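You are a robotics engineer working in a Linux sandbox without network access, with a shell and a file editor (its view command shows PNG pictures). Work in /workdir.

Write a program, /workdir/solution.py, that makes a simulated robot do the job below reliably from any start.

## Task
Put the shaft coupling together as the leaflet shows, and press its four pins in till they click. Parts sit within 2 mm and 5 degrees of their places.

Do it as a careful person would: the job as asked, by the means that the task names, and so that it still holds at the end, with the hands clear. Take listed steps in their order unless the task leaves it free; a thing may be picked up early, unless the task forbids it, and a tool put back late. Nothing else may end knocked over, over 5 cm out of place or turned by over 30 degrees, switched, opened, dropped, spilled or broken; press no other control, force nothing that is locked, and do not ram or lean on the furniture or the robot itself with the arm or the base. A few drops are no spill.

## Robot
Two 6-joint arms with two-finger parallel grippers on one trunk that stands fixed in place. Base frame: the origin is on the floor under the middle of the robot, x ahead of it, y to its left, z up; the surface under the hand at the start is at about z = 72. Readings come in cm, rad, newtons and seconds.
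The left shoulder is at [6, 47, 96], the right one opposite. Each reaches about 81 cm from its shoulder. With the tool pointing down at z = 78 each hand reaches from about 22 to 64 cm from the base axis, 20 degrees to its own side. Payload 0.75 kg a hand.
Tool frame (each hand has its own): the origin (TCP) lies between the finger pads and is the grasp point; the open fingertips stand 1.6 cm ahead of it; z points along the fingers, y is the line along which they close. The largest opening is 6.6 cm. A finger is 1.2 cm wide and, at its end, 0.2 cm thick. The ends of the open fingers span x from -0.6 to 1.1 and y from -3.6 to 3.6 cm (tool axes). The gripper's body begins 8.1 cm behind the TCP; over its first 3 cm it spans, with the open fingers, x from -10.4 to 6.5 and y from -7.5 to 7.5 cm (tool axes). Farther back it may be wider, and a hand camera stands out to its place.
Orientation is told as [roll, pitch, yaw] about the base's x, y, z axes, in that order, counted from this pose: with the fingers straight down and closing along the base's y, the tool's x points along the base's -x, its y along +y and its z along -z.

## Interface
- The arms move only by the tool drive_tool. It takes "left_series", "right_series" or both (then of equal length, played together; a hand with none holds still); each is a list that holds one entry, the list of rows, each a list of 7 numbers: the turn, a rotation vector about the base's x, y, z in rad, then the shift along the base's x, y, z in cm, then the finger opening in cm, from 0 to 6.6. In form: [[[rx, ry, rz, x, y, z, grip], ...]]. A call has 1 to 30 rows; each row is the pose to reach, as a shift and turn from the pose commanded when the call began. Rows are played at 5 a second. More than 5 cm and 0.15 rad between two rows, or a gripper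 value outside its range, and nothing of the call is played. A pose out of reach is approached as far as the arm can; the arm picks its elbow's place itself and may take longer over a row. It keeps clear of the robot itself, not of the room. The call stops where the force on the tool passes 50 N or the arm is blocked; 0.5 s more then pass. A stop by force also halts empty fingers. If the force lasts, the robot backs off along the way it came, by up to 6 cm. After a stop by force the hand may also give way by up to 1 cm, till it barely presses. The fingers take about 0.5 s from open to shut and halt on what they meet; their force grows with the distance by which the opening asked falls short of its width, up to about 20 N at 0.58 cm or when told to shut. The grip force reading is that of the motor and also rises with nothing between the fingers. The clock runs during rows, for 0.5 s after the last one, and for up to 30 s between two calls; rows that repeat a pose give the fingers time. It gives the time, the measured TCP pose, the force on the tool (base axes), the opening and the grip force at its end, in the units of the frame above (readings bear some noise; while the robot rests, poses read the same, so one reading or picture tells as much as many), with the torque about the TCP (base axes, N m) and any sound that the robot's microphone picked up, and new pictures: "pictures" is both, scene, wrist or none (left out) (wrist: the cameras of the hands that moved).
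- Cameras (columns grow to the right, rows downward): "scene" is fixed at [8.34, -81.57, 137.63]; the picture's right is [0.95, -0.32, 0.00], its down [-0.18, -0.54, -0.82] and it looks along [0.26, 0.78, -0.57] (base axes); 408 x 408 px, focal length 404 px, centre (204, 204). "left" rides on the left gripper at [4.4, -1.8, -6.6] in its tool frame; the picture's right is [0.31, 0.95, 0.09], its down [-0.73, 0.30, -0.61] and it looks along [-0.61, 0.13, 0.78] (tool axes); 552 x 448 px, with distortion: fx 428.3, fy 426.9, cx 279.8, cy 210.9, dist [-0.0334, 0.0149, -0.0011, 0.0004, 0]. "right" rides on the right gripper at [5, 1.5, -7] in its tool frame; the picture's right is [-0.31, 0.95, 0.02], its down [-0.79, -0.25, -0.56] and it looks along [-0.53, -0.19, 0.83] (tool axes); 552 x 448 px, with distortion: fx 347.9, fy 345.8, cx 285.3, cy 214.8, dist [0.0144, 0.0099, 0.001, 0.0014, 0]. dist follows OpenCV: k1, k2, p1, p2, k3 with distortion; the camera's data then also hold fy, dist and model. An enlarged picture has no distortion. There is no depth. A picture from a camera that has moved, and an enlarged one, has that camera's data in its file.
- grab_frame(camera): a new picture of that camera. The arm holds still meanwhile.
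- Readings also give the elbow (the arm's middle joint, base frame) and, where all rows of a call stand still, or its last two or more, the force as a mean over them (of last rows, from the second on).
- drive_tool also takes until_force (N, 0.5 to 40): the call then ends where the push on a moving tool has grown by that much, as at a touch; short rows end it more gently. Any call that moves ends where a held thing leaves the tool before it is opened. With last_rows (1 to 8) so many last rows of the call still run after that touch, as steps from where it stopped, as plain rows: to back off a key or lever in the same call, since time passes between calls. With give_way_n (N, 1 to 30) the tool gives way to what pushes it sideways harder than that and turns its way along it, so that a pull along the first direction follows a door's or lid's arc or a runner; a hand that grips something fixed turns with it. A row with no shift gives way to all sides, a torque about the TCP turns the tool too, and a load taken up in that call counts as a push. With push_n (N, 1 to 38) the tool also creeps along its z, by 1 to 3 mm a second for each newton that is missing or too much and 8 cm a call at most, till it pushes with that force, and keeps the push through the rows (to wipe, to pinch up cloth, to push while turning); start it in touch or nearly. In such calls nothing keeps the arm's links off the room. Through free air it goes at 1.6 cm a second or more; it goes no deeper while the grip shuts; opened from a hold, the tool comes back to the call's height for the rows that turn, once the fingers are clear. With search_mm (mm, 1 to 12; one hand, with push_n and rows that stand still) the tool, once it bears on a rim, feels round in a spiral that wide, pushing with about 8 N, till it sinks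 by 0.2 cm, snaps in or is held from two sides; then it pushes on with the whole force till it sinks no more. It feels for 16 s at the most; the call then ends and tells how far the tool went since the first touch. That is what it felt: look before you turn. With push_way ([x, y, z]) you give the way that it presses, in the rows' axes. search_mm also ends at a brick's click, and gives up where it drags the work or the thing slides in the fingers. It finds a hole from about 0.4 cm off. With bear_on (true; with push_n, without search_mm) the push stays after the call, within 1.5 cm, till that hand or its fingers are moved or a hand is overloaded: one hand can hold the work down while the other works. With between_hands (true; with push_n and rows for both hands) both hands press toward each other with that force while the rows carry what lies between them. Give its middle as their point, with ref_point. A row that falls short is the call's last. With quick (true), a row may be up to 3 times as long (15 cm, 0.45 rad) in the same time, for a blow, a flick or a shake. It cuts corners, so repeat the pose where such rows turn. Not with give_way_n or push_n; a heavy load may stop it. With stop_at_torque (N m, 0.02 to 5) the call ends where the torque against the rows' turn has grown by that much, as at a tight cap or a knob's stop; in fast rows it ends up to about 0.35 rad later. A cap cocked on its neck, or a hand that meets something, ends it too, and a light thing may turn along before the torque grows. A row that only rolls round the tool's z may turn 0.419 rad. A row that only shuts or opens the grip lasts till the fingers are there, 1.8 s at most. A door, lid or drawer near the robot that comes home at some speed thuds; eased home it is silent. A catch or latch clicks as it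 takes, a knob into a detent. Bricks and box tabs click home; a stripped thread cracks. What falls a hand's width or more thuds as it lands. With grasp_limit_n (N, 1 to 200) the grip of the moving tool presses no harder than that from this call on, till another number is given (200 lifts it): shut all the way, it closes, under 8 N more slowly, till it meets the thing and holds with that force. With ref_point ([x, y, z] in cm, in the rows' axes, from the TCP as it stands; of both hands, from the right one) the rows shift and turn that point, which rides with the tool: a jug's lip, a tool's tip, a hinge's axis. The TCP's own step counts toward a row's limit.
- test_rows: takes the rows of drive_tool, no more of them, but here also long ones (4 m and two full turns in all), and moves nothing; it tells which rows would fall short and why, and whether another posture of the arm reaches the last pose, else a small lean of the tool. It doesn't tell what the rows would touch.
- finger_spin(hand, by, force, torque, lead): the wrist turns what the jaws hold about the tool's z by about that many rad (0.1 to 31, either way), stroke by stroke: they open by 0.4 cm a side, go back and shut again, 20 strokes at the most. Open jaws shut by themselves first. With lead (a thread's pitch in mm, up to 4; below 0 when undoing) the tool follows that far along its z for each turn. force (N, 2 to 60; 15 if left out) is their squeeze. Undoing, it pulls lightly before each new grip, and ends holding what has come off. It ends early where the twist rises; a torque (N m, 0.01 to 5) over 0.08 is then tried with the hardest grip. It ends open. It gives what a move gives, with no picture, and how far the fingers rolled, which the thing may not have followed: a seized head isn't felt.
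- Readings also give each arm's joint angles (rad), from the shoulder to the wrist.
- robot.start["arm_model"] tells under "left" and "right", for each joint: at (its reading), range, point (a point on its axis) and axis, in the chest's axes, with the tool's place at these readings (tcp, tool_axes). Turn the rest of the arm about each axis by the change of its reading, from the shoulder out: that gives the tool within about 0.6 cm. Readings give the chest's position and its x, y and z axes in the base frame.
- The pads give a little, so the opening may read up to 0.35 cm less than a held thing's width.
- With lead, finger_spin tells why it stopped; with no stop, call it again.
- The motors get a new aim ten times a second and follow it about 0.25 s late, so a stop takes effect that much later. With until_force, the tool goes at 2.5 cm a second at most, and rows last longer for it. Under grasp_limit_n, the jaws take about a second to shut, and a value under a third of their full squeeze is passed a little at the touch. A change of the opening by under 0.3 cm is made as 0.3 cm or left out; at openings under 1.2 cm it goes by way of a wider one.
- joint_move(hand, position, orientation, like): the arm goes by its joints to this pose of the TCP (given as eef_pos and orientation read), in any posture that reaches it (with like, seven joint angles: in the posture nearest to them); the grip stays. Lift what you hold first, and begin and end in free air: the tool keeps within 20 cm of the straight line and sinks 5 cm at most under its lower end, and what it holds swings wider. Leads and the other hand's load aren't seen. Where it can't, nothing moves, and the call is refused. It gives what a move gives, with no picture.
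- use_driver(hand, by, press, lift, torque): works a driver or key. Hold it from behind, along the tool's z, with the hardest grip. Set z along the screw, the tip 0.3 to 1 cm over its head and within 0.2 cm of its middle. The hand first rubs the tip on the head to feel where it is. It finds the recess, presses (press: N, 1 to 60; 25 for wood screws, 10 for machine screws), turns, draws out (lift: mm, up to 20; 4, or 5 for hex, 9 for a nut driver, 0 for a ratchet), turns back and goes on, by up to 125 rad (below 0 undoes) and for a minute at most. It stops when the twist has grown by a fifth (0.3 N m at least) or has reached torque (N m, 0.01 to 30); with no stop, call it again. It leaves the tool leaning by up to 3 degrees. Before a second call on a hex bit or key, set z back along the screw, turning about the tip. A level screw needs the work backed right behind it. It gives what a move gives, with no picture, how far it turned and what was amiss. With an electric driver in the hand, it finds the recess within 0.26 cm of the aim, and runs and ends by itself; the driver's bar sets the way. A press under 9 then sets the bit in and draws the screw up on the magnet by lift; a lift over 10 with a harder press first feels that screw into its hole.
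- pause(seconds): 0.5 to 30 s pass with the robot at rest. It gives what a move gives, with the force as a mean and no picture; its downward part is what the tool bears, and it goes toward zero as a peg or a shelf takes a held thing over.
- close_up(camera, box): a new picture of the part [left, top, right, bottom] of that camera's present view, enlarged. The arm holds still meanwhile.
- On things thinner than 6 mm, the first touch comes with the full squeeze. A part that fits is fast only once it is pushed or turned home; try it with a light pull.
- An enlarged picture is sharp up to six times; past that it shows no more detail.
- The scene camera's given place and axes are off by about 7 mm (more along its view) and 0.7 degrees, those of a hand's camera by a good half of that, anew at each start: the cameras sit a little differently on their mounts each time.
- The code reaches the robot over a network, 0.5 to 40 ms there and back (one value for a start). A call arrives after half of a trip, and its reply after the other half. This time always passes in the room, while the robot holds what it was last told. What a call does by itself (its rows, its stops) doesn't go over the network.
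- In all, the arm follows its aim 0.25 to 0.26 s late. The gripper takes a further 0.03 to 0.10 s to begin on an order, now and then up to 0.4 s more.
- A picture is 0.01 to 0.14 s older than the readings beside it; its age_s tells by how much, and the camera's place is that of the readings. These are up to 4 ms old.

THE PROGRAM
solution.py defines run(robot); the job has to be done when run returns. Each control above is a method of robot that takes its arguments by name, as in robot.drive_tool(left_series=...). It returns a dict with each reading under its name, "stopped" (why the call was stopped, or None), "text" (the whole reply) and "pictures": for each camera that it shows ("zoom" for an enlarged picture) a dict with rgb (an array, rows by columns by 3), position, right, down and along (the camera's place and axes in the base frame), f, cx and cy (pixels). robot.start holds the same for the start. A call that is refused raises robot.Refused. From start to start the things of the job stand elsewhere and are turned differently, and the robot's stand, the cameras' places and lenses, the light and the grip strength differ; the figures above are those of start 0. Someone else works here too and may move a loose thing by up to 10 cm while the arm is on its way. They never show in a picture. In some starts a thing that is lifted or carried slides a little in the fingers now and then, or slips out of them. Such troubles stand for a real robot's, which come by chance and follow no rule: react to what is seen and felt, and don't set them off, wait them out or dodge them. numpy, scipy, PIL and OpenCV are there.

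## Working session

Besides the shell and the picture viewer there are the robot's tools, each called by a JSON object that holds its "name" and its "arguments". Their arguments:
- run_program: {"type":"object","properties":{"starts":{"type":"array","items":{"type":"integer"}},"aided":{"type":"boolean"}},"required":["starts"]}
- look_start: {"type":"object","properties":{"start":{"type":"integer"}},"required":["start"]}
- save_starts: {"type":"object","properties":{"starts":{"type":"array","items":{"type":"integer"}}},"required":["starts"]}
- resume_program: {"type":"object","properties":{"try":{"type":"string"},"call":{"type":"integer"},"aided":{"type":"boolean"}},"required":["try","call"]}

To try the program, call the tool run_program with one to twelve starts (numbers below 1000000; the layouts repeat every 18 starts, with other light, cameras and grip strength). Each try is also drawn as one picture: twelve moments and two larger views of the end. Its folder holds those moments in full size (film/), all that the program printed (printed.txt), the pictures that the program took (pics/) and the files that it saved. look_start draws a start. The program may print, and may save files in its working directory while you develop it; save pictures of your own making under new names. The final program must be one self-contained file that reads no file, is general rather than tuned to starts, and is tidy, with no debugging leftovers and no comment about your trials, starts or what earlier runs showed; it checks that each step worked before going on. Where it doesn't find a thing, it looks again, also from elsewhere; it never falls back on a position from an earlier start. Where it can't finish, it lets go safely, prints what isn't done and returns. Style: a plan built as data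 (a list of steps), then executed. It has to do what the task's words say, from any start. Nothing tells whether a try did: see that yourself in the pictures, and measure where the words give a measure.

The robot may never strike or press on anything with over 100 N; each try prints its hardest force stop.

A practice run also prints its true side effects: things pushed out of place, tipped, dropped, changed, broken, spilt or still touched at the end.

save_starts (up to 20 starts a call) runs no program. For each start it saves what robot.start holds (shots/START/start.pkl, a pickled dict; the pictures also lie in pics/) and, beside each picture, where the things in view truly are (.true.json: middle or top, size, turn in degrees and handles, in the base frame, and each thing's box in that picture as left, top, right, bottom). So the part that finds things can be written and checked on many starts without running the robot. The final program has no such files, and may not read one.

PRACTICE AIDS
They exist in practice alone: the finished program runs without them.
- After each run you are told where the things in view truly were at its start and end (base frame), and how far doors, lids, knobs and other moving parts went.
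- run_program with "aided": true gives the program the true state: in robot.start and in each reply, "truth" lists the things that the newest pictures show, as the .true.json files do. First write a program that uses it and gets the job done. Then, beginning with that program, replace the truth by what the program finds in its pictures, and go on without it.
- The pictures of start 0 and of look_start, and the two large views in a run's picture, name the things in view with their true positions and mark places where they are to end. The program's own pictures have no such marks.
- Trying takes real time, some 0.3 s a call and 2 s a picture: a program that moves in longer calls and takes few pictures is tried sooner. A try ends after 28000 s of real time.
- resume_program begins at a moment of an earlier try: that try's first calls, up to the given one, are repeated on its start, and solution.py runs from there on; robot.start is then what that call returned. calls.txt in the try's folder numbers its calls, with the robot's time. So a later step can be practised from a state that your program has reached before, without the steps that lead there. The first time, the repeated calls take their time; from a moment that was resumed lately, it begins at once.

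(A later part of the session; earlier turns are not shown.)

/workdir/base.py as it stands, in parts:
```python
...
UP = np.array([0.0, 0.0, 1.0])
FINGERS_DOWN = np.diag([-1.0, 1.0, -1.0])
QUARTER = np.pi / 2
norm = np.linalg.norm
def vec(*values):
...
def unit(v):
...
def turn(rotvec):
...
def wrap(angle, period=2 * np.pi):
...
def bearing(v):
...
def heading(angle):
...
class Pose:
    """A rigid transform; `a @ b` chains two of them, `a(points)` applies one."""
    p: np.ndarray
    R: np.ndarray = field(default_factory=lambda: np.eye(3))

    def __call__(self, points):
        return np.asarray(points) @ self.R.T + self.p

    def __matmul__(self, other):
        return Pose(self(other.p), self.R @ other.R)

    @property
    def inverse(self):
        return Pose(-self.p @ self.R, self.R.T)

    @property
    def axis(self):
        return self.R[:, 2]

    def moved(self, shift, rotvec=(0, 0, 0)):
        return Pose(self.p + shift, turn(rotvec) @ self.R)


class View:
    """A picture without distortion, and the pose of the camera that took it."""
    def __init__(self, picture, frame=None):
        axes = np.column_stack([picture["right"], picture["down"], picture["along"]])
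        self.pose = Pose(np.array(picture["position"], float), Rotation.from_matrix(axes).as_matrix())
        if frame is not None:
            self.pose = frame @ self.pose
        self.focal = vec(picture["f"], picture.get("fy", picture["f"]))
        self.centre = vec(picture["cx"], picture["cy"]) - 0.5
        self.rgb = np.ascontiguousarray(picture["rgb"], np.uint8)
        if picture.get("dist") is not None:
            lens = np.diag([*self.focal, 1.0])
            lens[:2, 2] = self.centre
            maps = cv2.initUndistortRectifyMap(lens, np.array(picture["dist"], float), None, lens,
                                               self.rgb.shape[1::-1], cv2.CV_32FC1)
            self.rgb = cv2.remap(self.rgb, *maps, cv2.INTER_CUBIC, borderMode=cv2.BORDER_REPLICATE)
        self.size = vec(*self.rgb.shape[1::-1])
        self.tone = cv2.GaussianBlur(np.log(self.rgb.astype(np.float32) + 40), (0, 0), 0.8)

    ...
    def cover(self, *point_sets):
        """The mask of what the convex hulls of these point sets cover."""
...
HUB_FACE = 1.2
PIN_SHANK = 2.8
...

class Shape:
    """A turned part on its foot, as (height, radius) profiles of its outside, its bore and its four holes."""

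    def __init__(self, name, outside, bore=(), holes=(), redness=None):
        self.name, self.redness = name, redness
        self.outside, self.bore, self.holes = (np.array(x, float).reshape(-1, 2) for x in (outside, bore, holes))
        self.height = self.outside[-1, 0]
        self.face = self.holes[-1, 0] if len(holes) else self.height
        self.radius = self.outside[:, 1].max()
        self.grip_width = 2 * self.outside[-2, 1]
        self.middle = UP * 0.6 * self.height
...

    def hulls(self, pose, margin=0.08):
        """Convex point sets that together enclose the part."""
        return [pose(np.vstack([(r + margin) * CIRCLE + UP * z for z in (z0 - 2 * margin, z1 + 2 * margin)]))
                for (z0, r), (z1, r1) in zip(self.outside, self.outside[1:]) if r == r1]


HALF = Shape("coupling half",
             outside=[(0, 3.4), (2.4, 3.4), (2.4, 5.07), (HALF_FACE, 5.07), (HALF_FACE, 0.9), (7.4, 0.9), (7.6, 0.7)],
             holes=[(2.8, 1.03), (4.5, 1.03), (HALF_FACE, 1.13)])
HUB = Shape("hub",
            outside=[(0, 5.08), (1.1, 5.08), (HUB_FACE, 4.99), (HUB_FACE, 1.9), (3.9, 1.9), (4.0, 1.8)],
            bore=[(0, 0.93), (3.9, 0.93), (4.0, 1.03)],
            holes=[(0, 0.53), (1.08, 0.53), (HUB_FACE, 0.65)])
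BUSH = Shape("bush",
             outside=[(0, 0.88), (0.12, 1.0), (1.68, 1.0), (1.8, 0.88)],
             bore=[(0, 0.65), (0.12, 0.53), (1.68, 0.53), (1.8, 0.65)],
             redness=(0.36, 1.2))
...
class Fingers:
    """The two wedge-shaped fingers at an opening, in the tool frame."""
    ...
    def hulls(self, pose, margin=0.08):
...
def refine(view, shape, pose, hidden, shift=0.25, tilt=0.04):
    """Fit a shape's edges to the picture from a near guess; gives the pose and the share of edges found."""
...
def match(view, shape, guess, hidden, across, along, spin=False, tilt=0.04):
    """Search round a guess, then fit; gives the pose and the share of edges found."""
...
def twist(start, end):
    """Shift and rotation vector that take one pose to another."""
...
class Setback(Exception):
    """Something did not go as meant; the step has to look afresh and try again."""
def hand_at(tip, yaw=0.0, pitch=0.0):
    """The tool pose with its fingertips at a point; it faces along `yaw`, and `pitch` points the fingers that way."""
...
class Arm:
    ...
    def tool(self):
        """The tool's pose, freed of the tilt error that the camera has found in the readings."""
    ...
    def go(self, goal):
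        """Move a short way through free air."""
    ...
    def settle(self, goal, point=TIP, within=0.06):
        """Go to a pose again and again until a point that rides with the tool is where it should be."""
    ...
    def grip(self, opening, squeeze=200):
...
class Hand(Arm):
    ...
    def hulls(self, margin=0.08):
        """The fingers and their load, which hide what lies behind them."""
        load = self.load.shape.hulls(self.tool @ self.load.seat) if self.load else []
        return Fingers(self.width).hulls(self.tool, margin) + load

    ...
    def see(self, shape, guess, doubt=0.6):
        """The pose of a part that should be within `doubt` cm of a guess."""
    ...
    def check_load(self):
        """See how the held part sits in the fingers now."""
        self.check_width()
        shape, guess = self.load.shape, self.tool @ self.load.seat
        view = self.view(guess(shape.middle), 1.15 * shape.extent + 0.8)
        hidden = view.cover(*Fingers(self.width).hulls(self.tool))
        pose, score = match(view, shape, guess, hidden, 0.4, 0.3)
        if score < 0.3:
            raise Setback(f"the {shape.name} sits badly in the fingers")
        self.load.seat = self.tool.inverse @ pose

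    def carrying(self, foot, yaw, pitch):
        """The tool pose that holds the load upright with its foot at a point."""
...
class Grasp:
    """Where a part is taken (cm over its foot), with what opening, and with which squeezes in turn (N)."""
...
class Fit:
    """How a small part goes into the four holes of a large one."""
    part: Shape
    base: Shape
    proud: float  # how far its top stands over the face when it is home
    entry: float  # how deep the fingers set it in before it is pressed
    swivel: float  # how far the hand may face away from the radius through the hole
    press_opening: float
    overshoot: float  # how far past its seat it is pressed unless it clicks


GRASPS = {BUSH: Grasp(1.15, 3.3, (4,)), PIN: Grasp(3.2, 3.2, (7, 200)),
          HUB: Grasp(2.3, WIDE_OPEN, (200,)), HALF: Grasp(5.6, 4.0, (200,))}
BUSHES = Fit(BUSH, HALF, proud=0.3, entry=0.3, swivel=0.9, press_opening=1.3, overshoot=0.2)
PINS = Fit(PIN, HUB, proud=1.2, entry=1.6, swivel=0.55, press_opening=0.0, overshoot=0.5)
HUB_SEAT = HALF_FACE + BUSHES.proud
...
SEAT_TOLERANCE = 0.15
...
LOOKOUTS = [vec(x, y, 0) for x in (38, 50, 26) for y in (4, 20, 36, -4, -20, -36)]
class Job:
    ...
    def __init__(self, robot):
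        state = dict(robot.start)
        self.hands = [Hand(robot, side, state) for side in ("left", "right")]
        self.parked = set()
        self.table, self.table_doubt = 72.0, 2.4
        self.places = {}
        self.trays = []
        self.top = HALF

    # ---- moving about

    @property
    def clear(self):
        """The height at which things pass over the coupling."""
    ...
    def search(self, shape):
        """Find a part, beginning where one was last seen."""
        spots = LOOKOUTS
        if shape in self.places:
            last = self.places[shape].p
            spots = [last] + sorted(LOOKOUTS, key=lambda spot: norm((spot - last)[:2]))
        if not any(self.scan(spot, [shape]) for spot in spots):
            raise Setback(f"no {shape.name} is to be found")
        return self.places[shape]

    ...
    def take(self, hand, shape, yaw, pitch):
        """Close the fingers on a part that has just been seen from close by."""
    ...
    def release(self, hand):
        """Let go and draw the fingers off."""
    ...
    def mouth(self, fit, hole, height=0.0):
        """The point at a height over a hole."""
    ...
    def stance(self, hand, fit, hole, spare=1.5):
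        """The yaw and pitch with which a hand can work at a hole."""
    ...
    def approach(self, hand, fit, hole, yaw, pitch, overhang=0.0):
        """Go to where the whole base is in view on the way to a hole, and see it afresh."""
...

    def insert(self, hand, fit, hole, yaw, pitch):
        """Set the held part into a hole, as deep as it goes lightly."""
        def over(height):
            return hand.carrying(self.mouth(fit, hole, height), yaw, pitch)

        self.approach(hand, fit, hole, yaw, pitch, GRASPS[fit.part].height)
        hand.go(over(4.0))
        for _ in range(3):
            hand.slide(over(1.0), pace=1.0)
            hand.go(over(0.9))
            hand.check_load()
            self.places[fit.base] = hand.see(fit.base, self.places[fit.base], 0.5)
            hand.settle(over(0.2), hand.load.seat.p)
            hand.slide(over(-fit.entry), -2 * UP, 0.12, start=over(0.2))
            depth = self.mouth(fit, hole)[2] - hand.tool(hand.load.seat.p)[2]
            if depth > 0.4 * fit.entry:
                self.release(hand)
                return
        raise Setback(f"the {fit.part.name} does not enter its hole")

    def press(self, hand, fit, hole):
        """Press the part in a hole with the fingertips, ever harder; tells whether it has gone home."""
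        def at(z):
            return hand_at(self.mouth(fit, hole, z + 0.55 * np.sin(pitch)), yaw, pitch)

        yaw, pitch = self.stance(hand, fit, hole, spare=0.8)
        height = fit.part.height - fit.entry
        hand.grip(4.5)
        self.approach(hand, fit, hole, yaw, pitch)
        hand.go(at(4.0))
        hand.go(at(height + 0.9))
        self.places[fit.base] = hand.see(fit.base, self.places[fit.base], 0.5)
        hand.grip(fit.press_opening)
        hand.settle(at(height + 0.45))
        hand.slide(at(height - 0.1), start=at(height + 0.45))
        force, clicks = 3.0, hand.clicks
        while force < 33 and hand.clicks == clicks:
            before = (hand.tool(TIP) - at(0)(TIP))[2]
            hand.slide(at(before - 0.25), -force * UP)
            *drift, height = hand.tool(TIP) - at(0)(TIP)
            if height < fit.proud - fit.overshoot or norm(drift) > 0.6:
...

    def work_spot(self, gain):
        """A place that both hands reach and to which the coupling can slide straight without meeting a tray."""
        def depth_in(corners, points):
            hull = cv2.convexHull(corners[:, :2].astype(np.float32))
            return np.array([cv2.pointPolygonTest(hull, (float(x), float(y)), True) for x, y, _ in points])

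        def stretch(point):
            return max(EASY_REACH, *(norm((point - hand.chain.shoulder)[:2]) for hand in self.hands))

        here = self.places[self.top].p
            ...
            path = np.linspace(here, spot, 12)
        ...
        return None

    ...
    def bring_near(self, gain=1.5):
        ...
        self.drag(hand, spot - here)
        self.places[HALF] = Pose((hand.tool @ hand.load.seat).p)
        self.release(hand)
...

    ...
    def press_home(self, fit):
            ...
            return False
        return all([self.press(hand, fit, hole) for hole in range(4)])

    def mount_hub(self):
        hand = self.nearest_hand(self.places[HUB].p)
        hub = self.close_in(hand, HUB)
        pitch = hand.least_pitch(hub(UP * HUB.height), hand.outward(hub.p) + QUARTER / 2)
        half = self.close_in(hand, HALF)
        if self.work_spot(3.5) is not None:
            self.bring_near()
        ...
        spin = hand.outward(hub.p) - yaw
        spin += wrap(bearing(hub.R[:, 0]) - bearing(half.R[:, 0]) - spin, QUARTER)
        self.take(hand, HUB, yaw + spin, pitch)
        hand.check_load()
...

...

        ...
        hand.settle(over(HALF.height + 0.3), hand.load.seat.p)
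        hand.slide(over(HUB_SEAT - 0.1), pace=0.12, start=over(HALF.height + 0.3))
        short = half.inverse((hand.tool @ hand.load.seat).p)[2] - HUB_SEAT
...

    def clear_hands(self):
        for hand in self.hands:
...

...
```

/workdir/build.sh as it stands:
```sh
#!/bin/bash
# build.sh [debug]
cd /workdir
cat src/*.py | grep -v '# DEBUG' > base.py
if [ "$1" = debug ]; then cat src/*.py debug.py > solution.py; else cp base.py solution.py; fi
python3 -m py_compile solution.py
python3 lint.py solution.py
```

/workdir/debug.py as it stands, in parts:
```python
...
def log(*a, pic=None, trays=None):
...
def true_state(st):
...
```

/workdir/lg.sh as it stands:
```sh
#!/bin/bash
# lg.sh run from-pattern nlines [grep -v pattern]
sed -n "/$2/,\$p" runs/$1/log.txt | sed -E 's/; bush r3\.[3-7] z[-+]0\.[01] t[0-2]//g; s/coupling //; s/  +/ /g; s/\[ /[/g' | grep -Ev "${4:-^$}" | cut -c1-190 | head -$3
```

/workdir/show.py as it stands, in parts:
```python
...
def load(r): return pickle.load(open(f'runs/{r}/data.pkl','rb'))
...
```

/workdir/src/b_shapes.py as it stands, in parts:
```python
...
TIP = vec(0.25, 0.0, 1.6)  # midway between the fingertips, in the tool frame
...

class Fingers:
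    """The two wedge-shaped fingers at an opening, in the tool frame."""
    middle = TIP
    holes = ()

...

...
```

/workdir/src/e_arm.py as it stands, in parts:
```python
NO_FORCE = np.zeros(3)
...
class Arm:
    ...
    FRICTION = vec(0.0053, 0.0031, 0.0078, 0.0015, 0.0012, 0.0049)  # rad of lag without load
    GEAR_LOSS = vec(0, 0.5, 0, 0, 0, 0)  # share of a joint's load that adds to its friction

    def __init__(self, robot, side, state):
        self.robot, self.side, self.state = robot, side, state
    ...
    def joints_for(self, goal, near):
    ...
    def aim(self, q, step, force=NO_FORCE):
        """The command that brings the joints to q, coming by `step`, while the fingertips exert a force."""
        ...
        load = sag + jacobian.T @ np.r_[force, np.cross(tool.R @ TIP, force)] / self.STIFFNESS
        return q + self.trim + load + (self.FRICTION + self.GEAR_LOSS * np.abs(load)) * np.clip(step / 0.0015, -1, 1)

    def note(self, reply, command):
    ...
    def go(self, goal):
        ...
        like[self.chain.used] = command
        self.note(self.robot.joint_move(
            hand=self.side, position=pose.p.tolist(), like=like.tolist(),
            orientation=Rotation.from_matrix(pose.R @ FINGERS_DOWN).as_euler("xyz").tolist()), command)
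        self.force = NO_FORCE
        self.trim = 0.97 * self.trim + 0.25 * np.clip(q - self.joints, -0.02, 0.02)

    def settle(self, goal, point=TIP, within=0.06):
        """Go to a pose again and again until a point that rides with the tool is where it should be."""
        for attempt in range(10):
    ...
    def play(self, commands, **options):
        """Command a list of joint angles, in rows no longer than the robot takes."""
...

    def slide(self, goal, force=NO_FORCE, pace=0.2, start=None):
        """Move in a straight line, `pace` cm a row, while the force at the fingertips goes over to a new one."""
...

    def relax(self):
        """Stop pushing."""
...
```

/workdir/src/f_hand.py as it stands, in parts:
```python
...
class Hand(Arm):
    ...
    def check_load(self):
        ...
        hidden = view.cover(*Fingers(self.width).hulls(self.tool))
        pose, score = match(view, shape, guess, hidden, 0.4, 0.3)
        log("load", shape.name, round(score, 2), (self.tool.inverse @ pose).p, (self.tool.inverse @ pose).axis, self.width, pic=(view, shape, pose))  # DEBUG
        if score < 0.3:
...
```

```bash
cd /workdir && ls runs/021_start13/pics | head -70 | tr '\n' ' '; cat mont.py; ls *.py
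```

```text
000_left.json 000_left.png 000_right.json 000_right.png 000_scene.json 000_scene.png 001_left.json 001_left.png 002_right.json 002_right.png 007_left.json 007_left.png 008_zoom.json 008_zoom.png 009_zoom.json 009_zoom.png 013_left.json 013_left.png 014_zoom.json 014_zoom.png 015_zoom.json 015_zoom.png 016_zoom.json 016_zoom.png 017_zoom.json 017_zoom.png 021_left.json 021_left.png 022_zoom.json 022_zoom.png 023_zoom.json 023_zoom.png 024_zoom.json 024_zoom.png 025_zoom.json 025_zoom.png 031_right.json 031_right.png 032_zoom.json 032_zoom.png 033_zoom.json 033_zoom.png 036_right.json 036_right.png 037_zoom.json 037_zoom.png 041_right.json 041_right.png 042_zoom.json 042_zoom.png 043_zoom.json 043_zoom.png 047_zoom.json 047_zoom.png 050_zoom.json 050_zoom.png 077_zoom.json 077_zoom.png 080_left.json 080_left.png 081_zoom.json 081_zoom.png 085_zoom.json 085_zoom.png 088_zoom.json 088_zoom.png 098_zoom.json 098_zoom.png 102_zoom.json 102_zoom.png import sys,cv2,numpy as np
def mont(files,out,cols,scale=1.0,label=True):
    ims=[cv2.imread(f) if isinstance(f,str) else f for f in files]
    ims=[cv2.resize(i,None,fx=scale,fy=scale,interpolation=cv2.INTER_AREA if scale<1 else cv2.INTER_CUBIC) for i in ims]
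    h=max(i.shape[0] for i in ims);w=max(i.shape[1] for i in ims)
    rows=(len(ims)+cols-1)//cols
    o=np.zeros((rows*h,cols*w,3),np.uint8)
    for k,i in enumerate(ims):
        i=i.copy()
        if label and isinstance(files[k],str): cv2.putText(i,files[k][-34:],(2,12),0,0.4,(0,255,255),1)
        o[k//cols*h:k//cols*h+i.shape[0],k%cols*w:k%cols*w+i.shape[1]]=i
    cv2.imwrite(out,o)
if __name__=='__main__':
    mont(sys.argv[4:],sys.argv[1],int(sys.argv[2]),float(sys.argv[3]))
base.py
debug.py
exp.py
exp_common.py
fit0.py
lay.py
lint.py
mont.py
plot.py
show.py
solution.py
t1.py
t10.py
t2.py
t3.py
t4.py
t5.py
t6.py
t7.py
t8.py
t9.py
```

```bash
cd /workdir && ls runs/021_start13/pics/*.png | sed -n 34,50p | xargs -n1 basename | tr '\n' ' '; P=runs/021_start13/pics; python3 mont.py /tmp/m.png 3 0.9 $P/088_zoom.png $P/098_zoom.png $P/102_zoom.png $(ls $P/*.png | sed -n 36,41p)
```

```text
098_zoom.png 102_zoom.png 103_zoom.png 116_zoom.png 120_left.png 121_zoom.png 124_zoom.png 128_zoom.png 137_zoom.png 142_zoom.png 143_zoom.png 158_zoom.png 161_left.png 165_left.png 166_zoom.png 169_zoom.png 172_zoom.png 
```

View /tmp/m.png

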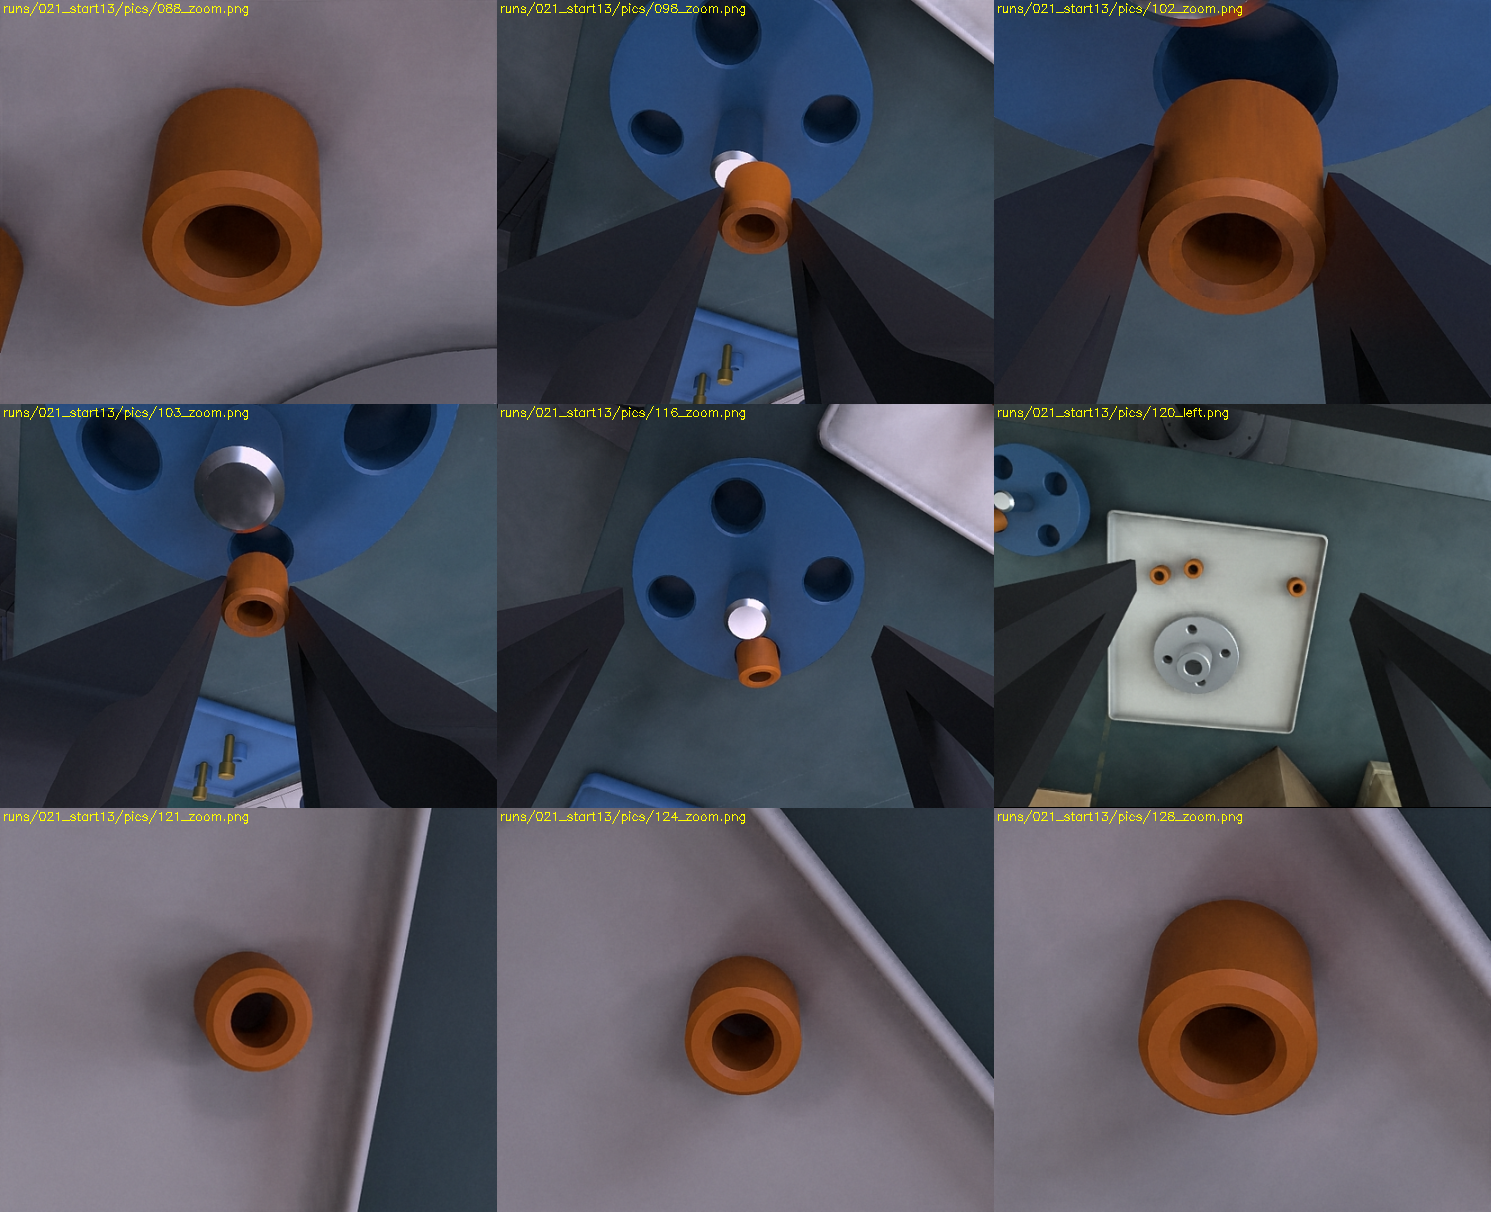

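```bash
cd /workdir && cat > t11.py <<'EOF'
import pickle, sys, json, glob, os
import numpy as np
exec(open('base.py').read())
np.set_printoptions(precision=2, suppress=True, linewidth=200)
from PIL import Image
def fits(run):
    out=[]
    with open(f'runs/{run}/fits.pkl','rb') as f:
        while True:
            try: out.append(pickle.load(f))
            except EOFError: return out
def load_view(run, rec):
    best=None
    for j in sorted(glob.glob(f'runs/{run}/pics/*_zoom.json')):
        d=json.load(open(j))
        e=abs(d['f']-rec[5][0])+abs(d['cx']-.5-rec[6][0])+abs(d['cy']-.5-rec[6][1])+norm(vec(*d['position'])-rec[3])
        if best is None or e<best[0]: best=(e,j,d)
    d=best[2]; d['rgb']=np.array(Image.open(best[1][:-5]+'.png').convert('RGB'))
    v=View(d); v.pose=Pose(rec[3],rec[4]); v.name=best[1]
    return v
class Scaled:
    def __init__(s, shape, k): s.s=shape; s.k=np.array(k); s.middle=shape.middle; s.holes=()
    def edges(s, eye, spacing, with_holes=True):
        p,t=s.s.edges(eye/s.k, spacing, with_holes); return p*s.k, t*s.k
if __name__=='__main__':
  for run in sys.argv[1:]:
    for rec in fits(run):
        if rec[1]=='load' and rec[2]=='bush':
            v=load_view(run,rec); tool=Pose(rec[9],rec[10]); w=rec[11]
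            hidden=v.cover(*Fingers(w).hulls(tool))
            z=rec[8][:,2]; y=unit(tool.R[:,1]-z*(z@tool.R[:,1])); pose=Pose(rec[7],np.column_stack([np.cross(y,z),y,z]))
            res=[]
            for sx in (0.97,1,1.03,1.06,1.09,1.12):
                for sy in (0.85,0.88,0.91,0.94,0.97,1):
                    p,s=refine(v,Scaled(BUSH,(sx,sy,1)),pose,hidden,0.3,0.05)
                    res.append((s,sx,sy,p))
            res.sort(key=lambda r:-r[0])
            print(v.name[-25:],w)
            for s,sx,sy,p in res[:3]: print('   ',round(s,2),sx,sy,(tool.inverse@p).p,(tool.inverse@p).axis)
EOF
export OMP_NUM_THREADS=1; time python3 t11.py 021_start13 021_start0
```

```text
tart13/pics/102_zoom.json 1.84
    0.85 0.97 0.94 [ 0.51 -0.01  2.45] [-0.23 -0.01 -0.97]
    0.84 1.03 0.97 [0.37 0.01 2.7 ] [-0.25 -0.   -0.97]
    0.82 1.09 1 [0.24 0.03 2.94] [-0.27 -0.   -0.96]
tart13/pics/142_zoom.json 1.85
    0.83 1.03 0.97 [0.36 0.   2.84] [-0.17 -0.   -0.99]
    0.83 1 0.94 [ 0.45 -0.01  2.66] [-0.16 -0.   -0.99]
    0.82 1.09 1 [0.21 0.03 3.12] [-0.19  0.   -0.98]
tart13/pics/187_zoom.json 1.85
    0.8 1 0.94 [ 0.35 -0.01  2.77] [-0.06  0.   -1.  ]
    0.79 1.03 0.97 [0.25 0.   2.97] [-0.07  0.   -1.  ]
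    0.76 1.09 1 [0.09 0.03 3.27] [-0.09  0.01 -1.  ]
tart13/pics/225_zoom.json 1.84
    0.81 1.06 1 [0.19 0.02 3.02] [-0.02  0.   -1.  ]
    0.8 0.97 0.94 [ 0.46 -0.02  2.49] [ 0. -0. -1.]
    0.8 1.03 0.97 [0.29 0.   2.81] [-0.01 -0.   -1.  ]
start0/pics/080_zoom.json 1.73
    0.81 0.97 0.88 [0.44 0.05 2.51] [ 0.01  0.01 -1.  ]
    0.8 1 0.91 [ 0.33 -0.    2.72] [-0.  0. -1.]
    0.79 1.06 0.94 [ 0.16 -0.08  3.06] [-0.02 -0.   -1.  ]
start0/pics/144_zoom.json 1.75
    0.77 0.97 0.88 [0.19 0.05 2.43] [ 0.02  0.01 -1.  ]
    0.77 1 0.91 [0.07 0.01 2.63] [ 0.01 -0.   -1.  ]
    0.76 1.06 0.94 [-0.1  -0.07  2.97] [-0.01 -0.01 -1.  ]
start0/pics/183_zoom.json 1.75
    0.77 0.97 0.88 [0.48 0.04 2.56] [ 0.01  0.01 -1.  ]
    0.77 1.06 0.94 [ 0.2  -0.09  3.12] [-0.02 -0.   -1.  ]
    0.75 1.03 0.91 [ 0.31 -0.04  2.91] [-0.01  0.   -1.  ]
real	0m8.574s
user	0m8.249s
sys	0m0.083s
```

```bash
cd /workdir && for r in 021_start6; do ./lg.sh $r "hub short" 400 | grep -E "inserted|filled|took|load|stance|hub short|hub on" | cut -c1-175 | head -24; done; grep -h inserted runs/0{18,19,20}*/log.txt | grep pin | sed -E 's/T half[^;]*;//; s/; bush[^;]*//g; s/ bush[^;]*;//' | cut -c1-120
```

```text
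325 hub short 0.12 T half[40.9, -3.0, 76.2]/-58/0; hub r0.0 z-0.0 t2 y6
329 hub on half [-0.01 -0.02 4.88] 6.15 T half[40.9, -3.0, 76.2]/-58/0; hub r0.0 z-0.1 t0 y6
334 filled [] T half[40.9, -3.0, 76.2]/-58/0; hub r0.0 z-0.1 t0 y6
341 stance 3 [-42.3 16.04]
349 took pin 1.46 [1.22 0.02 4.67] [-0.28 -0. -0.96]
357 load pin 0.78 [0.95 0.03 4.56] [-0.26 -0.01 -0.97] 1.46
361 inserted 1.20 T half[40.9, -3.0, 76.2]/-58/0; hub r0.1 z-0.1 t0 y4; pin r3.5 z+1.7 t2
368 filled [3] T half[40.9, -3.0, 76.2]/-58/0; hub r0.1 z-0.1 t0 y3; pin r3.4 z+1.9 t8
375 stance 2 [-71.84 16.04]
383 took pin 1.46 [1.13 -0.07 4.77] [-0.28 -0. -0.96]
391 load pin 0.78 [1.23 -0.04 4.56] [-0.28 0.01 -0.96] 1.46
398 inserted 1.06 T half[40.9, -3.0, 76.2]/-58/0; hub r0.0 z-0.1 t0 y3; pin r3.3 z+1.8 t9; pin r3.6 z+1.6 t4
405 filled [2 3] T half[40.9, -3.0, 76.2]/-58/0; hub r0.0 z-0.1 t0 y1; pin r3.3 z+1.9 t7; pin r3.5 z+1.6 t1
415 stance 0 [-73.71 3.44]
423 took pin 1.46 [0.44 -0.08 4.77] [-0.06 0. -1. ]
431 load pin 0.75 [0.1 0.01 4.26] [-0.01 -0. -1. ] 1.46
438 inserted 1.12 T half[40.9, -3.0, 76.2]/-58/0; hub r0.0 z-0.1 t0 y1; pin r3.3 z+1.9 t7; pin r3.5 z+1.7 t1
445 filled [0 2 3] T half[40.9, -3.0, 76.2]/-58/0; hub r0.0 z-0.1 t0 y1; pin r3.3 z+1.9 t6; pin r3.5 z+1.9 t1
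452 stance 1 [-47.42 2.29]
460 took pin 1.46 [0.4 -0.02 4.84] [-0.04 0. -1. ]
468 load pin 0.77 [0.1 -0.01 4.55] [-0.03 0. -1. ] 1.46
472 inserted 1.15 T half[40.9, -3.0, 76.2]/-58/0; hub r0.1 z-0.1 t0 y1; pin r3.3 z+1.9 t8; pin r3.6 z+1.6 t1; pin r3.5 z+1.6 t1; pin r3.6 z+1.9 t6
481 filled [0 1 2 3] T half[40.9, -3.0, 76.2]/-58/0; hub r0.1 z-0.1 t0 y1; pin r3.3 z+1.9 t8; pin r3.6 z+1.9 t1; pin r3.5 z+1.6 t1; pin r3.6 z+1.9 t6
450 inserted short -0.16  hub r0.1 z+0.9 t4 y0; pin r3.5 z+1.8 t4
523 inserted short -0.09  hub r0.0 z+0.8 t4 y0; pin r3.4 z+1.9 t4; pin r3.4 z+0.6 t1
593 inserted short 0.34  hub r0.0 z+0.7 t4 y-1; pin r3.5 z+0.6 t1; pin r3.4 z+2.7 t7; pin r3.4 z+0.6 t1
772 inserted short 0.08  hub r0.0 z-0.0 t1 y0; pin r3.5 z+1.4 t1; pin r3.5 z+0.1 t0; pin r3.5 z+0.1 t0; pin r3.5 z+0.0 t
414 inserted short 0.09  hub r0.1 z-0.0 t0 y0; pin r3.4 z+1.4 t1
470 inserted short 0.09  hub r0.1 z-0.0 t0 y0; pin r3.5 z+1.4 t1; pin r3.5 z+0.0 t0
525 inserted short 0.05  hub r0.1 z-0.0 t0 y0; pin r3.5 z+0.0 t0; pin r3.6 z+1.3 t1; pin r3.5 z+0.0 t0
```

```bash
cd /workdir && ./lg.sh 021_start6 "put the hub" 22 "settle" | cut -c1-150; cat > t12.py <<'EOF'
from t11 import *
import t11
for run in ['021_start6']:
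    for rec in fits(run):
        if rec[2] in('hub','coupling half') and 285<rec[0]<332:
            v=load_view(run,rec); tool=Pose(rec[9],rec[10]); w=rec[11]
            pose=Pose(rec[7],rec[8])
            print(rec[0],rec[1],rec[2],v.name[-13:],'yaw',np.degrees(bearing(pose.R[:,0])).round(1),'tool yaw',np.degrees(bearing(tool.R[:,1])).round(1))
            if rec[1]=='load':
                p,s=match(v,HUB,pose,v.cover(*Fingers(w).hulls(tool)),0.4,0.3,spin=True); print('   respin',s,np.degrees(bearing(p.R[:,0])))
EOF
export OMP_NUM_THREADS=1; python3 t12.py
```

```text
293 ===== put the hub on the shaft, its holes over the bushes
298 spot hub 0.72 [55.66 -36.96 72.88] off [0.68 0.01 0.18] lean [0.78 0.46]
301 spot half 0.76 [40.57 -2.14 72.48] off [-0.2 0.23 0.02] lean [-1.38 -0.51]
303 spot half 0.73 [40.69 -2.42 72.48] off [-0. 0.04 0.02] lean [-0.07 -0. ]
306 spot hub 0.74 [55.68 -37.1 72.83] off [0.12 -0.31 -0.03] lean [1.46 0.51]
309 spot hub 0.75 [55.55 -36.77 72.8 ] off [-0.02 0. -0.02] lean [-0.08 -0.19]
312 took hub 3.70 [0.2 -0.05 3.86] [0. 0. -1.]
313 load hub 0.73 [0.23 -0. 3.86] [-0. 0. -1.] 3.70
319 load hub 0.72 [0.21 0. 3.85] [0. -0. -1.] 3.70
325 hub short 0.12 T half[40.9, -3.0, 76.2]/-58/0; hub r0.0 z-0.0 t2 y6
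329 spot hub 0.73 [40.7 -2.47 77.36] off [0.05 -0.05 -0.14] lean [0.2 0.21]
329 hub on half [-0.01 -0.02 4.88] 6.15 T half[40.9, -3.0, 76.2]/-58/0; hub r0.0 z-0.1 t0 y6
329 ===== set pin 1 into the hub
334 spot hub 0.77 [41.3 -2.94 77.46] off [0.62 -0.49 0.11] lean [-0.35 1.04]
334 warm [0.12 0.28 0.12 0.00]
334 filled [] T half[40.9, -3.0, 76.2]/-58/0; hub r0.0 z-0.1 t0 y6
338 spot pin 0.70 [45.22 20.78 72.26] off [-0.31 0.05 -0.4 ] lean [-0.15 -0.89]
341 spot pin 0.75 [45.19 21.47 72.69] off [-0.47 0.76 0.19] lean [-0.3 -0.72]
341 stance 3 [-42.3 16.04]
344 spot pin 0.74 [45.13 21.09 72.47] off [-0.22 -0.32 -0.24] lean [-0.23 -0.03]
349 took pin 1.46 [1.22 0.02 4.67] [-0.28 -0. -0.96]
353 spot hub 0.78 [41. -3.13 77.29] off [-0.16 -0.14 -0.16] lean [-0.43 0.51]
298 spot hub 334_zoom.json yaw -8.0 tool yaw 101.5
301 spot coupling half 337_zoom.json yaw -14.0 tool yaw 142.2
303 spot coupling half 339_zoom.json yaw -14.1 tool yaw 142.1
306 spot hub 343_zoom.json yaw -7.9 tool yaw 101.5
309 spot hub 346_zoom.json yaw -7.9 tool yaw 58.5
313 load hub 350_zoom.json yaw -7.9 tool yaw 58.3
   respin 0.728025844690464 -7.947804158568607
319 load hub 356_zoom.json yaw 76.0 tool yaw 142.1
   respin 0.7172740322770631 75.9841681369086
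329 spot hub 356_zoom.json yaw 82.0 tool yaw 141.9
```

```bash
cd /workdir && cat > t13.py <<'EOF'
from t11 import *
for run in sys.argv[1:]:
    recs=fits(run)
    took=[l for l in open(f'runs/{run}/log.txt') if 'took bush' in l]
    for rec in recs:
        if rec[1]=='load' and rec[2]=='bush':
            v=load_view(run,rec); tool=Pose(rec[9],rec[10]); w=rec[11]
            hidden=v.cover(*Fingers(w).hulls(tool))
            z=rec[8][:,2]; y=unit(tool.R[:,1]-z*(z@tool.R[:,1])); pose=Pose(rec[7],np.column_stack([np.cross(y,z),y,z]))
            res=[]
            for sy in np.arange(0.85,0.99,0.01):
                p,s=refine(v,Scaled(BUSH,(1,sy,1)),pose,hidden,0.3,0.05)
                res.append((s,sy,p))
            res.sort(key=lambda r:-r[0])
            s,sy,p=res[0]
            t=[l for l in took if int(l.split()[0])<rec[0]]
            print(run[4:],w,round(s,2),round(sy,2),round(res[1][1],2),(tool.inverse@p).p,(tool.inverse@p).axis, t[-1].split(' ',4)[4].strip() if t else '')
EOF
export OMP_NUM_THREADS=1; python3 t13.py 021_start13 021_start0 021_start6 2>&1 | sed -E 's/  +/ /g'
```

```text
start13 1.84 0.83 0.95 0.96 [ 0.45 -0. 2.56] [-0.24 -0.01 -0.97] [0.48 0.09 2.69] [-0.26 -0. -0.97]
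start13 1.85 0.85 0.95 0.94 [ 0.44 -0.01 2.69] [-0.16 -0. -0.99] [0.36 0.03 2.77] [-0.15 -0. -0.99]
start13 1.85 0.8 0.94 0.95 [ 0.35 -0.01 2.77] [-0.06 0. -1. ] [ 0.27 -0.05 2.73] [-0.06 0. -1. ]
start13 1.84 0.82 0.96 0.95 [ 0.37 -0.01 2.67] [-0. -0. -1.] [0.21 0.06 2.72] [-0. -0. -1.]
start0 1.73 0.81 0.9 0.91 [0.35 0. 2.69] [-0. 0.01 -1. ] [ 0.24 -0.03 2.72] [ 0. 0. -1.]
start0 1.75 0.78 0.9 0.91 [0.09 0.01 2.61] [ 0.01 0. -1. ] [0.21 0.04 2.71] [-0. -0. -1.]
start0 1.75 0.78 0.9 0.89 [ 0.39 -0. 2.75] [-0. 0.01 -1. ] [0.26 0.01 2.79] [-0. -0. -1.]
start6 1.87 0.83 0.96 0.97 [0.14 0.01 2.69] [-0.01 -0. -1. ] [ 0.16 -0.02 2.76] [-0.01 0. -1. ]
start6 1.86 0.8 0.96 0.97 [0.12 0. 2.6 ] [ 0.01 -0. -1. ] [0.23 0.02 2.7 ] [ 0. -0. -1.]
start6 1.86 0.77 0.97 0.96 [-0.01 0. 2.44] [ 0.01 -0. -1. ] [ 0.24 -0.03 2.79] [ 0. 0. -1.]
start6 1.87 0.81 0.96 0.97 [0.26 0.01 2.67] [ 0. -0.01 -1. ] [0.18 0.01 2.78] [ 0. 0. -1.]
```

```bash
cd /workdir && python3 - <<'EOF'
import re
def sub(path, old, new):
    s=open(path).read(); assert s.count(old)==1, (path, old, s.count(old)); open(path,'w').write(s.replace(old,new))
sub('src/b_shapes.py', '''

class Fingers:''', '''

class SquashedBush:
    """A bush that the fingers have flattened along its y."""
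    middle = BUSH.middle
    holes = ()

    def __init__(self, opening):
        self.scale = vec(1, (opening + 0.06) / BUSH.grip_width, 1)

    def edges(self, eye, spacing, with_holes=True):
        points, tangents = BUSH.edges(eye / self.scale, spacing, with_holes)
        return points * self.scale, tangents * self.scale


class Fingers:''')
sub('src/f_hand.py', '''        pose, score = match(view, shape, guess, hidden, 0.4, 0.3)
''', '''        if shape is BUSH:
            guess = guess.moved(0, guess.axis * (bearing(self.tool.R[:, 1] @ guess.R) - QUARTER))
        model = SquashedBush(self.width) if shape is BUSH else shape
        pose, score = match(view, model, guess, hidden, 0.5, 0.4, spin=True)
''')
sub('src/e_arm.py', '''        self.note(self.robot.joint_move(
            hand=self.side, position=pose.p.tolist(), like=like.tolist(),
            orientation=Rotation.from_matrix(pose.R @ FINGERS_DOWN).as_euler("xyz").tolist()), command)
''', '''        try:
            self.note(self.robot.joint_move(
                hand=self.side, position=pose.p.tolist(), like=like.tolist(),
                orientation=Rotation.from_matrix(pose.R @ FINGERS_DOWN).as_euler("xyz").tolist()), command)
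        except self.robot.Refused:
            log("joint_move refused")  # DEBUG
            self.play([command] * 2)
''')
s=open('src/e_arm.py').read()
a=s.index('    def slide('); b=s.index('    def relax(')
s=s[:a]+'''    def follow(self, poses, force):
        """Pass through poses, a row for each, while the force at the fingertips goes over to a new one."""
        q, step, commands = self.joints, np.zeros(6), []
        for count, pose in enumerate(poses, 1):
            before, q = q, self.joints_for(pose, q)
            step = np.clip(step + q - before, -self.LEAST_STEP, self.LEAST_STEP)
            commands.append(self.aim(q, step, self.force + (force - self.force) * count / len(poses)))
        self.force = force
        self.play(commands + commands[-1:])

    def slide(self, goal, force=NO_FORCE, pace=0.2, start=None):
        """Move in a straight line, `pace` cm a row, and end with a force at the fingertips."""
        start = start or self.tool
        move = twist(start, goal)
        count = int(np.ceil(max(norm(move[:3]) / pace, norm(move[3:]) / min(0.15 * pace, 0.11),
                                norm(force - self.force) / 1.5, 2)))
        self.follow([start.moved(*np.split(share * move, 2)) for share in np.linspace(0, 1, count + 1)[1:]], force)

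    def stir(self, goal, radius, force):
        """Go round a pose in a level spiral, out to a radius and back in."""
        shares = np.linspace(0, 1, 19)[1:]
        reaches = radius * np.minimum(1.5 * np.sin(np.pi * shares), 1)
        self.follow([goal.moved(shift) for shift in reaches[:, None] * heading(5 * np.pi * shares)], force)

    def above(self, goal):
        """How far the fingertips are over where they would be at a pose."""
        return self.tool(TIP)[2] - goal(TIP)[2]

    def work_in(self, start, goal, radii=(0.1, 0.2, 0.3)):
        """Come down lightly and stir where something catches; tells whether the goal was reached."""
        self.slide(goal, -2 * UP, 0.12, start)
        for radius in radii:
            log("work in", radius, self.tool(TIP) - goal(TIP), true_state(self.state))  # DEBUG
            if self.above(goal) < 0.15:
                return True
            self.stir(goal, radius, -3 * UP)
        log("work in", "end", self.tool(TIP) - goal(TIP), true_state(self.state))  # DEBUG
        return self.above(goal) < 0.25

    def press(self, goal):
        """Push down ever harder till something clicks, the goal is reached or the fingertips slide aside."""
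        force, clicks = 3.0, self.clicks
        while force < 31 and self.clicks == clicks:
            before = self.above(goal)
            self.slide(goal.moved(UP * (before - 0.25)), -force * UP)
            log("press", force, self.tool(TIP) - goal(TIP), true_state(self.state))  # DEBUG
            if self.above(goal) < 0 or norm((self.tool(TIP) - goal(TIP))[:2]) > 0.6:
                break
            if before - self.above(goal) < 0.15:
                force += 4.0 if force < 15 else 2.5
        return self.clicks > clicks

'''+s[b:]
s=s.replace('''    GEAR_LOSS = vec(0, 0.5, 0, 0, 0, 0)  # share of a joint's load that adds to its friction
''','''    GEAR_LOSS = vec(0, 0.5, 0, 0, 0, 0)  # share of a joint's load that adds to its friction
    LEAST_STEP = 0.0015  # rad from which on a joint's whole friction is made up for
''').replace('''        return q + self.trim + load + (self.FRICTION + self.GEAR_LOSS * np.abs(load)) * np.clip(step / 0.0015, -1, 1)
''','''        friction = self.FRICTION + self.GEAR_LOSS * np.abs(load)
        return q + self.trim + load + friction * np.clip(step / self.LEAST_STEP, -1, 1)
''')
open('src/e_arm.py','w').write(s)
EOF
grep -h "pressed" runs/02[01]*/log.txt | sed -E 's/T half.*//' | awk '{printf "%s | ", $0}' | sed -E 's/  +/ /g' | cut -c1-2500; grep -h heard runs/0[12]*/log.txt | cut -d' ' -f2- | sort | uniq -c
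```

```text
239 pressed 0 0.00 27.50 [-0.08 -0.03 -0.08] 0 | 263 pressed 1 0.00 25.00 [-0.15 -0.06 -0.08] 0 | 290 pressed 2 0.00 35.00 [0.23 0.03 1.18] 0 | 318 pressed 3 0.00 35.00 [0.11 0.29 0.92] 0 | 344 pressed 0 0.00 15.00 [-0.12 0.03 0.09] 0 | 364 pressed 1 0.00 15.00 [-0.14 -0. 0.03] 0 | 389 pressed 2 0.00 35.00 [0.18 0.2 1.04] 0 | 433 pressed 0 0.00 15.00 [-0.09 -0.01 0.06] 0 | 454 pressed 1 0.00 17.50 [-0.14 0.1 -0.01] 0 | 503 pressed 0 0.00 15.00 [-0.13 -0.02 -0.02] 0 | 524 pressed 1 0.00 17.50 [-0.12 0.04 0.01] 0 | 551 pressed 2 0.00 35.00 [ 0.04 -0.09 0.99] 0 | 578 pressed 3 0.00 35.00 [ 0.05 -0.16 0.9 ] 0 | 602 pressed 0 0.00 15.00 [-0.09 -0.02 -0.03] 0 | 623 pressed 1 0.00 17.50 [-0.19 -0. -0.01] 0 | 651 pressed 2 0.00 35.00 [0.15 0.21 0.82] 0 | 678 pressed 3 0.00 35.00 [ 0.04 -0.08 0.91] 0 | 703 pressed 0 0.00 17.50 [-0.19 -0.02 0.04] 0 | 723 pressed 1 0.00 15.00 [-0.06 -0.02 0.02] 0 | 223 pressed 0 0.00 20.00 [-0.2 -0.22 -0.01] 0 | 248 pressed 1 0.00 17.50 [ 0.06 -0.04 0.03] 0 | 269 pressed 2 0.00 17.50 [-0.04 -0.01 0.1 ] 0 | 293 pressed 3 0.00 20.00 [-0.03 -0.09 -0.01] 0 | 501 pressed 0 1.15 17.50 [-0.03 -0.12 0.7 ] 0 | 525 pressed 1 0.00 20.00 [ 0.13 -0.36 1.18] 1 | 546 pressed 2 0.00 25.00 [-0.16 -0.05 1.12] 1 | 570 pressed 3 0.00 20.00 [-0. -0.35 1.12] 1 | 
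     10 heard snap
```

```bash
cd /workdir && cat > ed.py <<'EOF'
def sub(path, old, new):
    s=open(path).read(); assert s.count(old)==1, (path, old, s.count(old)); open(path,'w').write(s.replace(old,new))
def span(path, first, after, new):
    s=open(path).read(); assert s.count(first)==1,(first,s.count(first)); a=s.index(first); b=s.index(after,a+1) if after else len(s)
    open(path,'w').write(s[:a]+new+s[b:])
A,B,C,D,E,F,G=('src/'+n+'.py' for n in 'a_geometry b_shapes c_vision d_chain e_arm f_hand g_job'.split())
EOF
python3 - <<'EOF'
from ed import *
sub(G,'''    entry: float  # how deep the fingers set it in before it is pressed
''','')
sub(G,'PIN: Grasp(3.2, 3.2,','PIN: Grasp(3.45, 3.2,')
sub(G,'proud=0.3, entry=0.3, swivel=0.9, press_opening=1.3, overshoot=0.2','proud=0.3, swivel=0.9, press_opening=1.3, overshoot=0.28')
sub(G,'proud=1.2, entry=1.6, swivel=0.55, press_opening=0.0, overshoot=0.5)','proud=1.2, swivel=0.55, press_opening=0.0, overshoot=0.4)\nENTRY = 0.7  # how deep a part has to be in or on another to be guided by it')
sub(G,'''        self.top = HALF

''','''        self.top = HALF
        self.home = set()

''')
sub(G,'''        spots = LOOKOUTS
        if shape in self.places:''','''        spots = LOOKOUTS
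        if shape is self.top:
            self.home.clear()
        if shape in self.places:''')
span(G,'    def insert(','    def work_spot(','''    def insert(self, hand, fit, hole, yaw, pitch):
        """Set the held part into a hole; a pin is pressed on as far as the grip allows."""
        def over(height):
            return hand.carrying(self.mouth(fit, hole, height), yaw, pitch)

        def enters():
            hand.slide(over(1.0), pace=1.0)
            hand.go(over(0.9))
            hand.check_load()
            self.places[fit.base] = hand.see(fit.base, self.places[fit.base], 0.5)
            hand.settle(over(0.2), hand.load.seat.p)
            return hand.work_in(over(0.2), over(-ENTRY))

        self.approach(hand, fit, hole, yaw, pitch, GRASPS[fit.part].height)
        hand.go(over(4.0))
        if not any(enters() for _ in range(3)):
            raise Setback(f"the {fit.part.name} does not enter its hole")
        if fit is PINS:
            hand.slide(over(-HUB_FACE - 0.4), -3 * UP)
            hand.stir(over(-HUB_FACE - 0.4), 0.1 if self.home else 0.35, -3 * UP)
            if hand.press(over(-PIN_SHANK - fit.overshoot)):
                self.home.add(hole)
        log("inserted", hand.above(over(0)), true_state(hand.state))  # DEBUG
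        self.release(hand)

    def press(self, hand, fit, hole):
        """Press the part in a hole with the fingertips, and note it if it goes home."""
        def at(z):
            return hand_at(self.mouth(fit, hole, z + 0.55 * np.sin(pitch)), yaw, pitch)

        yaw, pitch = self.stance(hand, fit, hole, spare=0.8)
        top = fit.part.height - ENTRY
        hand.grip(4.5)
        self.approach(hand, fit, hole, yaw, pitch)
        hand.go(at(max(top + 1.2, 3.5)))
        hand.go(at(top + 1.1))
        self.places[fit.base] = hand.see(fit.base, self.places[fit.base], 0.5)
        hand.grip(fit.press_opening)
        hand.settle(at(top + 0.6))
        hand.slide(at(top - 0.2), start=at(top + 0.6))
        clicked = hand.press(at(fit.proud - fit.overshoot))
        *drift, short = hand.tool(TIP) - at(fit.proud)(TIP)
        if clicked or norm(drift) < 0.5 and (short < 0 if fit is BUSHES else abs(short) < SEAT_TOLERANCE):
            self.home.add(hole)
        hand.relax()
        hand.slide(hand.tool.moved(UP * 3), pace=1.0)
        log("pressed", hole, np.degrees(pitch), vec(*drift, short), clicked, true_state(hand.state))  # DEBUG

''')
sub(G,'''        return all([self.press(hand, fit, hole) for hole in range(4)])
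''','''        for hole in set(range(4)) - self.home:
            self.press(hand, fit, hole)
        return len(self.home) == 4
''')
sub(G,'''    def mount_hub(self):
''','''    def mount_hub(self):
        if self.top is HUB:
            return True
        if len(self.home) < 4 and not self.press_home(BUSHES):
            return False
''')
span(G,'''        hand.slide(over(HUB_SEAT - 0.1), pace=0.12''','    def clear_hands','''        if not hand.work_in(over(HALF.height + 0.3), over(HALF.height - ENTRY)):
            raise Setback("the hub does not go onto the shaft")
        for attempt in range(3):
            if attempt:
                self.take(hand, HUB, yaw, pitch)
            self.seat_hub(hand, half)
            hub = self.places[HUB] = hand.see(HUB, self.places[HUB])
            log("hub on half", half.inverse(hub.p), np.degrees(misalignment(hub, half)), true_state(hand.state))  # DEBUG
            if abs(misalignment(hub, half)) < 0.04:
                break
        return True

''')
sub(G,'''    def work_spot(''','''    def seat_hub(self, hand, half):
        """Turn the held hub on the shaft till its holes are over the bushes, set it down on them and let go."""
        def over(height, spin=0.0):
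            return Pose(half(UP * height), turn(UP * (bearing(hand.held.R[:, 0]) + spin))) @ hand.load.seat.inverse

        hand.slide(over(HUB_SEAT + 0.4), pace=0.15)
        for _ in range(3):
            hand.check_load()
            log("hub turn", np.degrees(misalignment(hand.held, half)), true_state(hand.state))  # DEBUG
            if abs(misalignment(hand.held, half)) < 0.015:
                break
            hand.slide(over(HUB_SEAT + 0.4, -misalignment(hand.held, half)))
        hand.work_in(hand.tool, over(HUB_SEAT - 0.1), radii=(0.15,))
        hand.slide(over(HUB_SEAT - 0.6), -3 * UP)
        log("hub short", hand.above(over(HUB_SEAT)), true_state(hand.state))  # DEBUG
        if abs(hand.above(over(HUB_SEAT))) > 0.5:
            self.home.clear()
            raise Setback("the hub does not come to rest on the bushes")
        self.places[HUB], self.top, self.home = hand.held, HUB, set()
        self.release(hand)

    def work_spot(''')
sub(G,'''        spin += wrap(bearing(hub.R[:, 0]) - bearing(half.R[:, 0]) - spin, QUARTER)
''','''        spin += wrap(misalignment(hub, half) - spin, QUARTER)
''')
sub(G,'Pose((hand.tool @ hand.load.seat).p)','Pose(hand.held.p)')
sub(B,'''

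class Shape:''','''

def misalignment(hub, half):
    """The angle by which the holes of one pose are turned past those of another."""
    return wrap(bearing(hub.R[:, 0]) - bearing(half.R[:, 0]), QUARTER)


class Shape:''')
sub(F,'''    def hulls(self''','''    @property
    def held(self):
        """The pose of the load."""
        return self.tool @ self.load.seat

    def hulls(self''')
sub(F,'self.load.shape.hulls(self.tool @ self.load.seat)','self.load.shape.hulls(self.held)')
sub(F,'self.load.shape, self.tool @ self.load.seat','self.load.shape, self.held')
EOF
./build.sh debug
```

```text
(no output)
```

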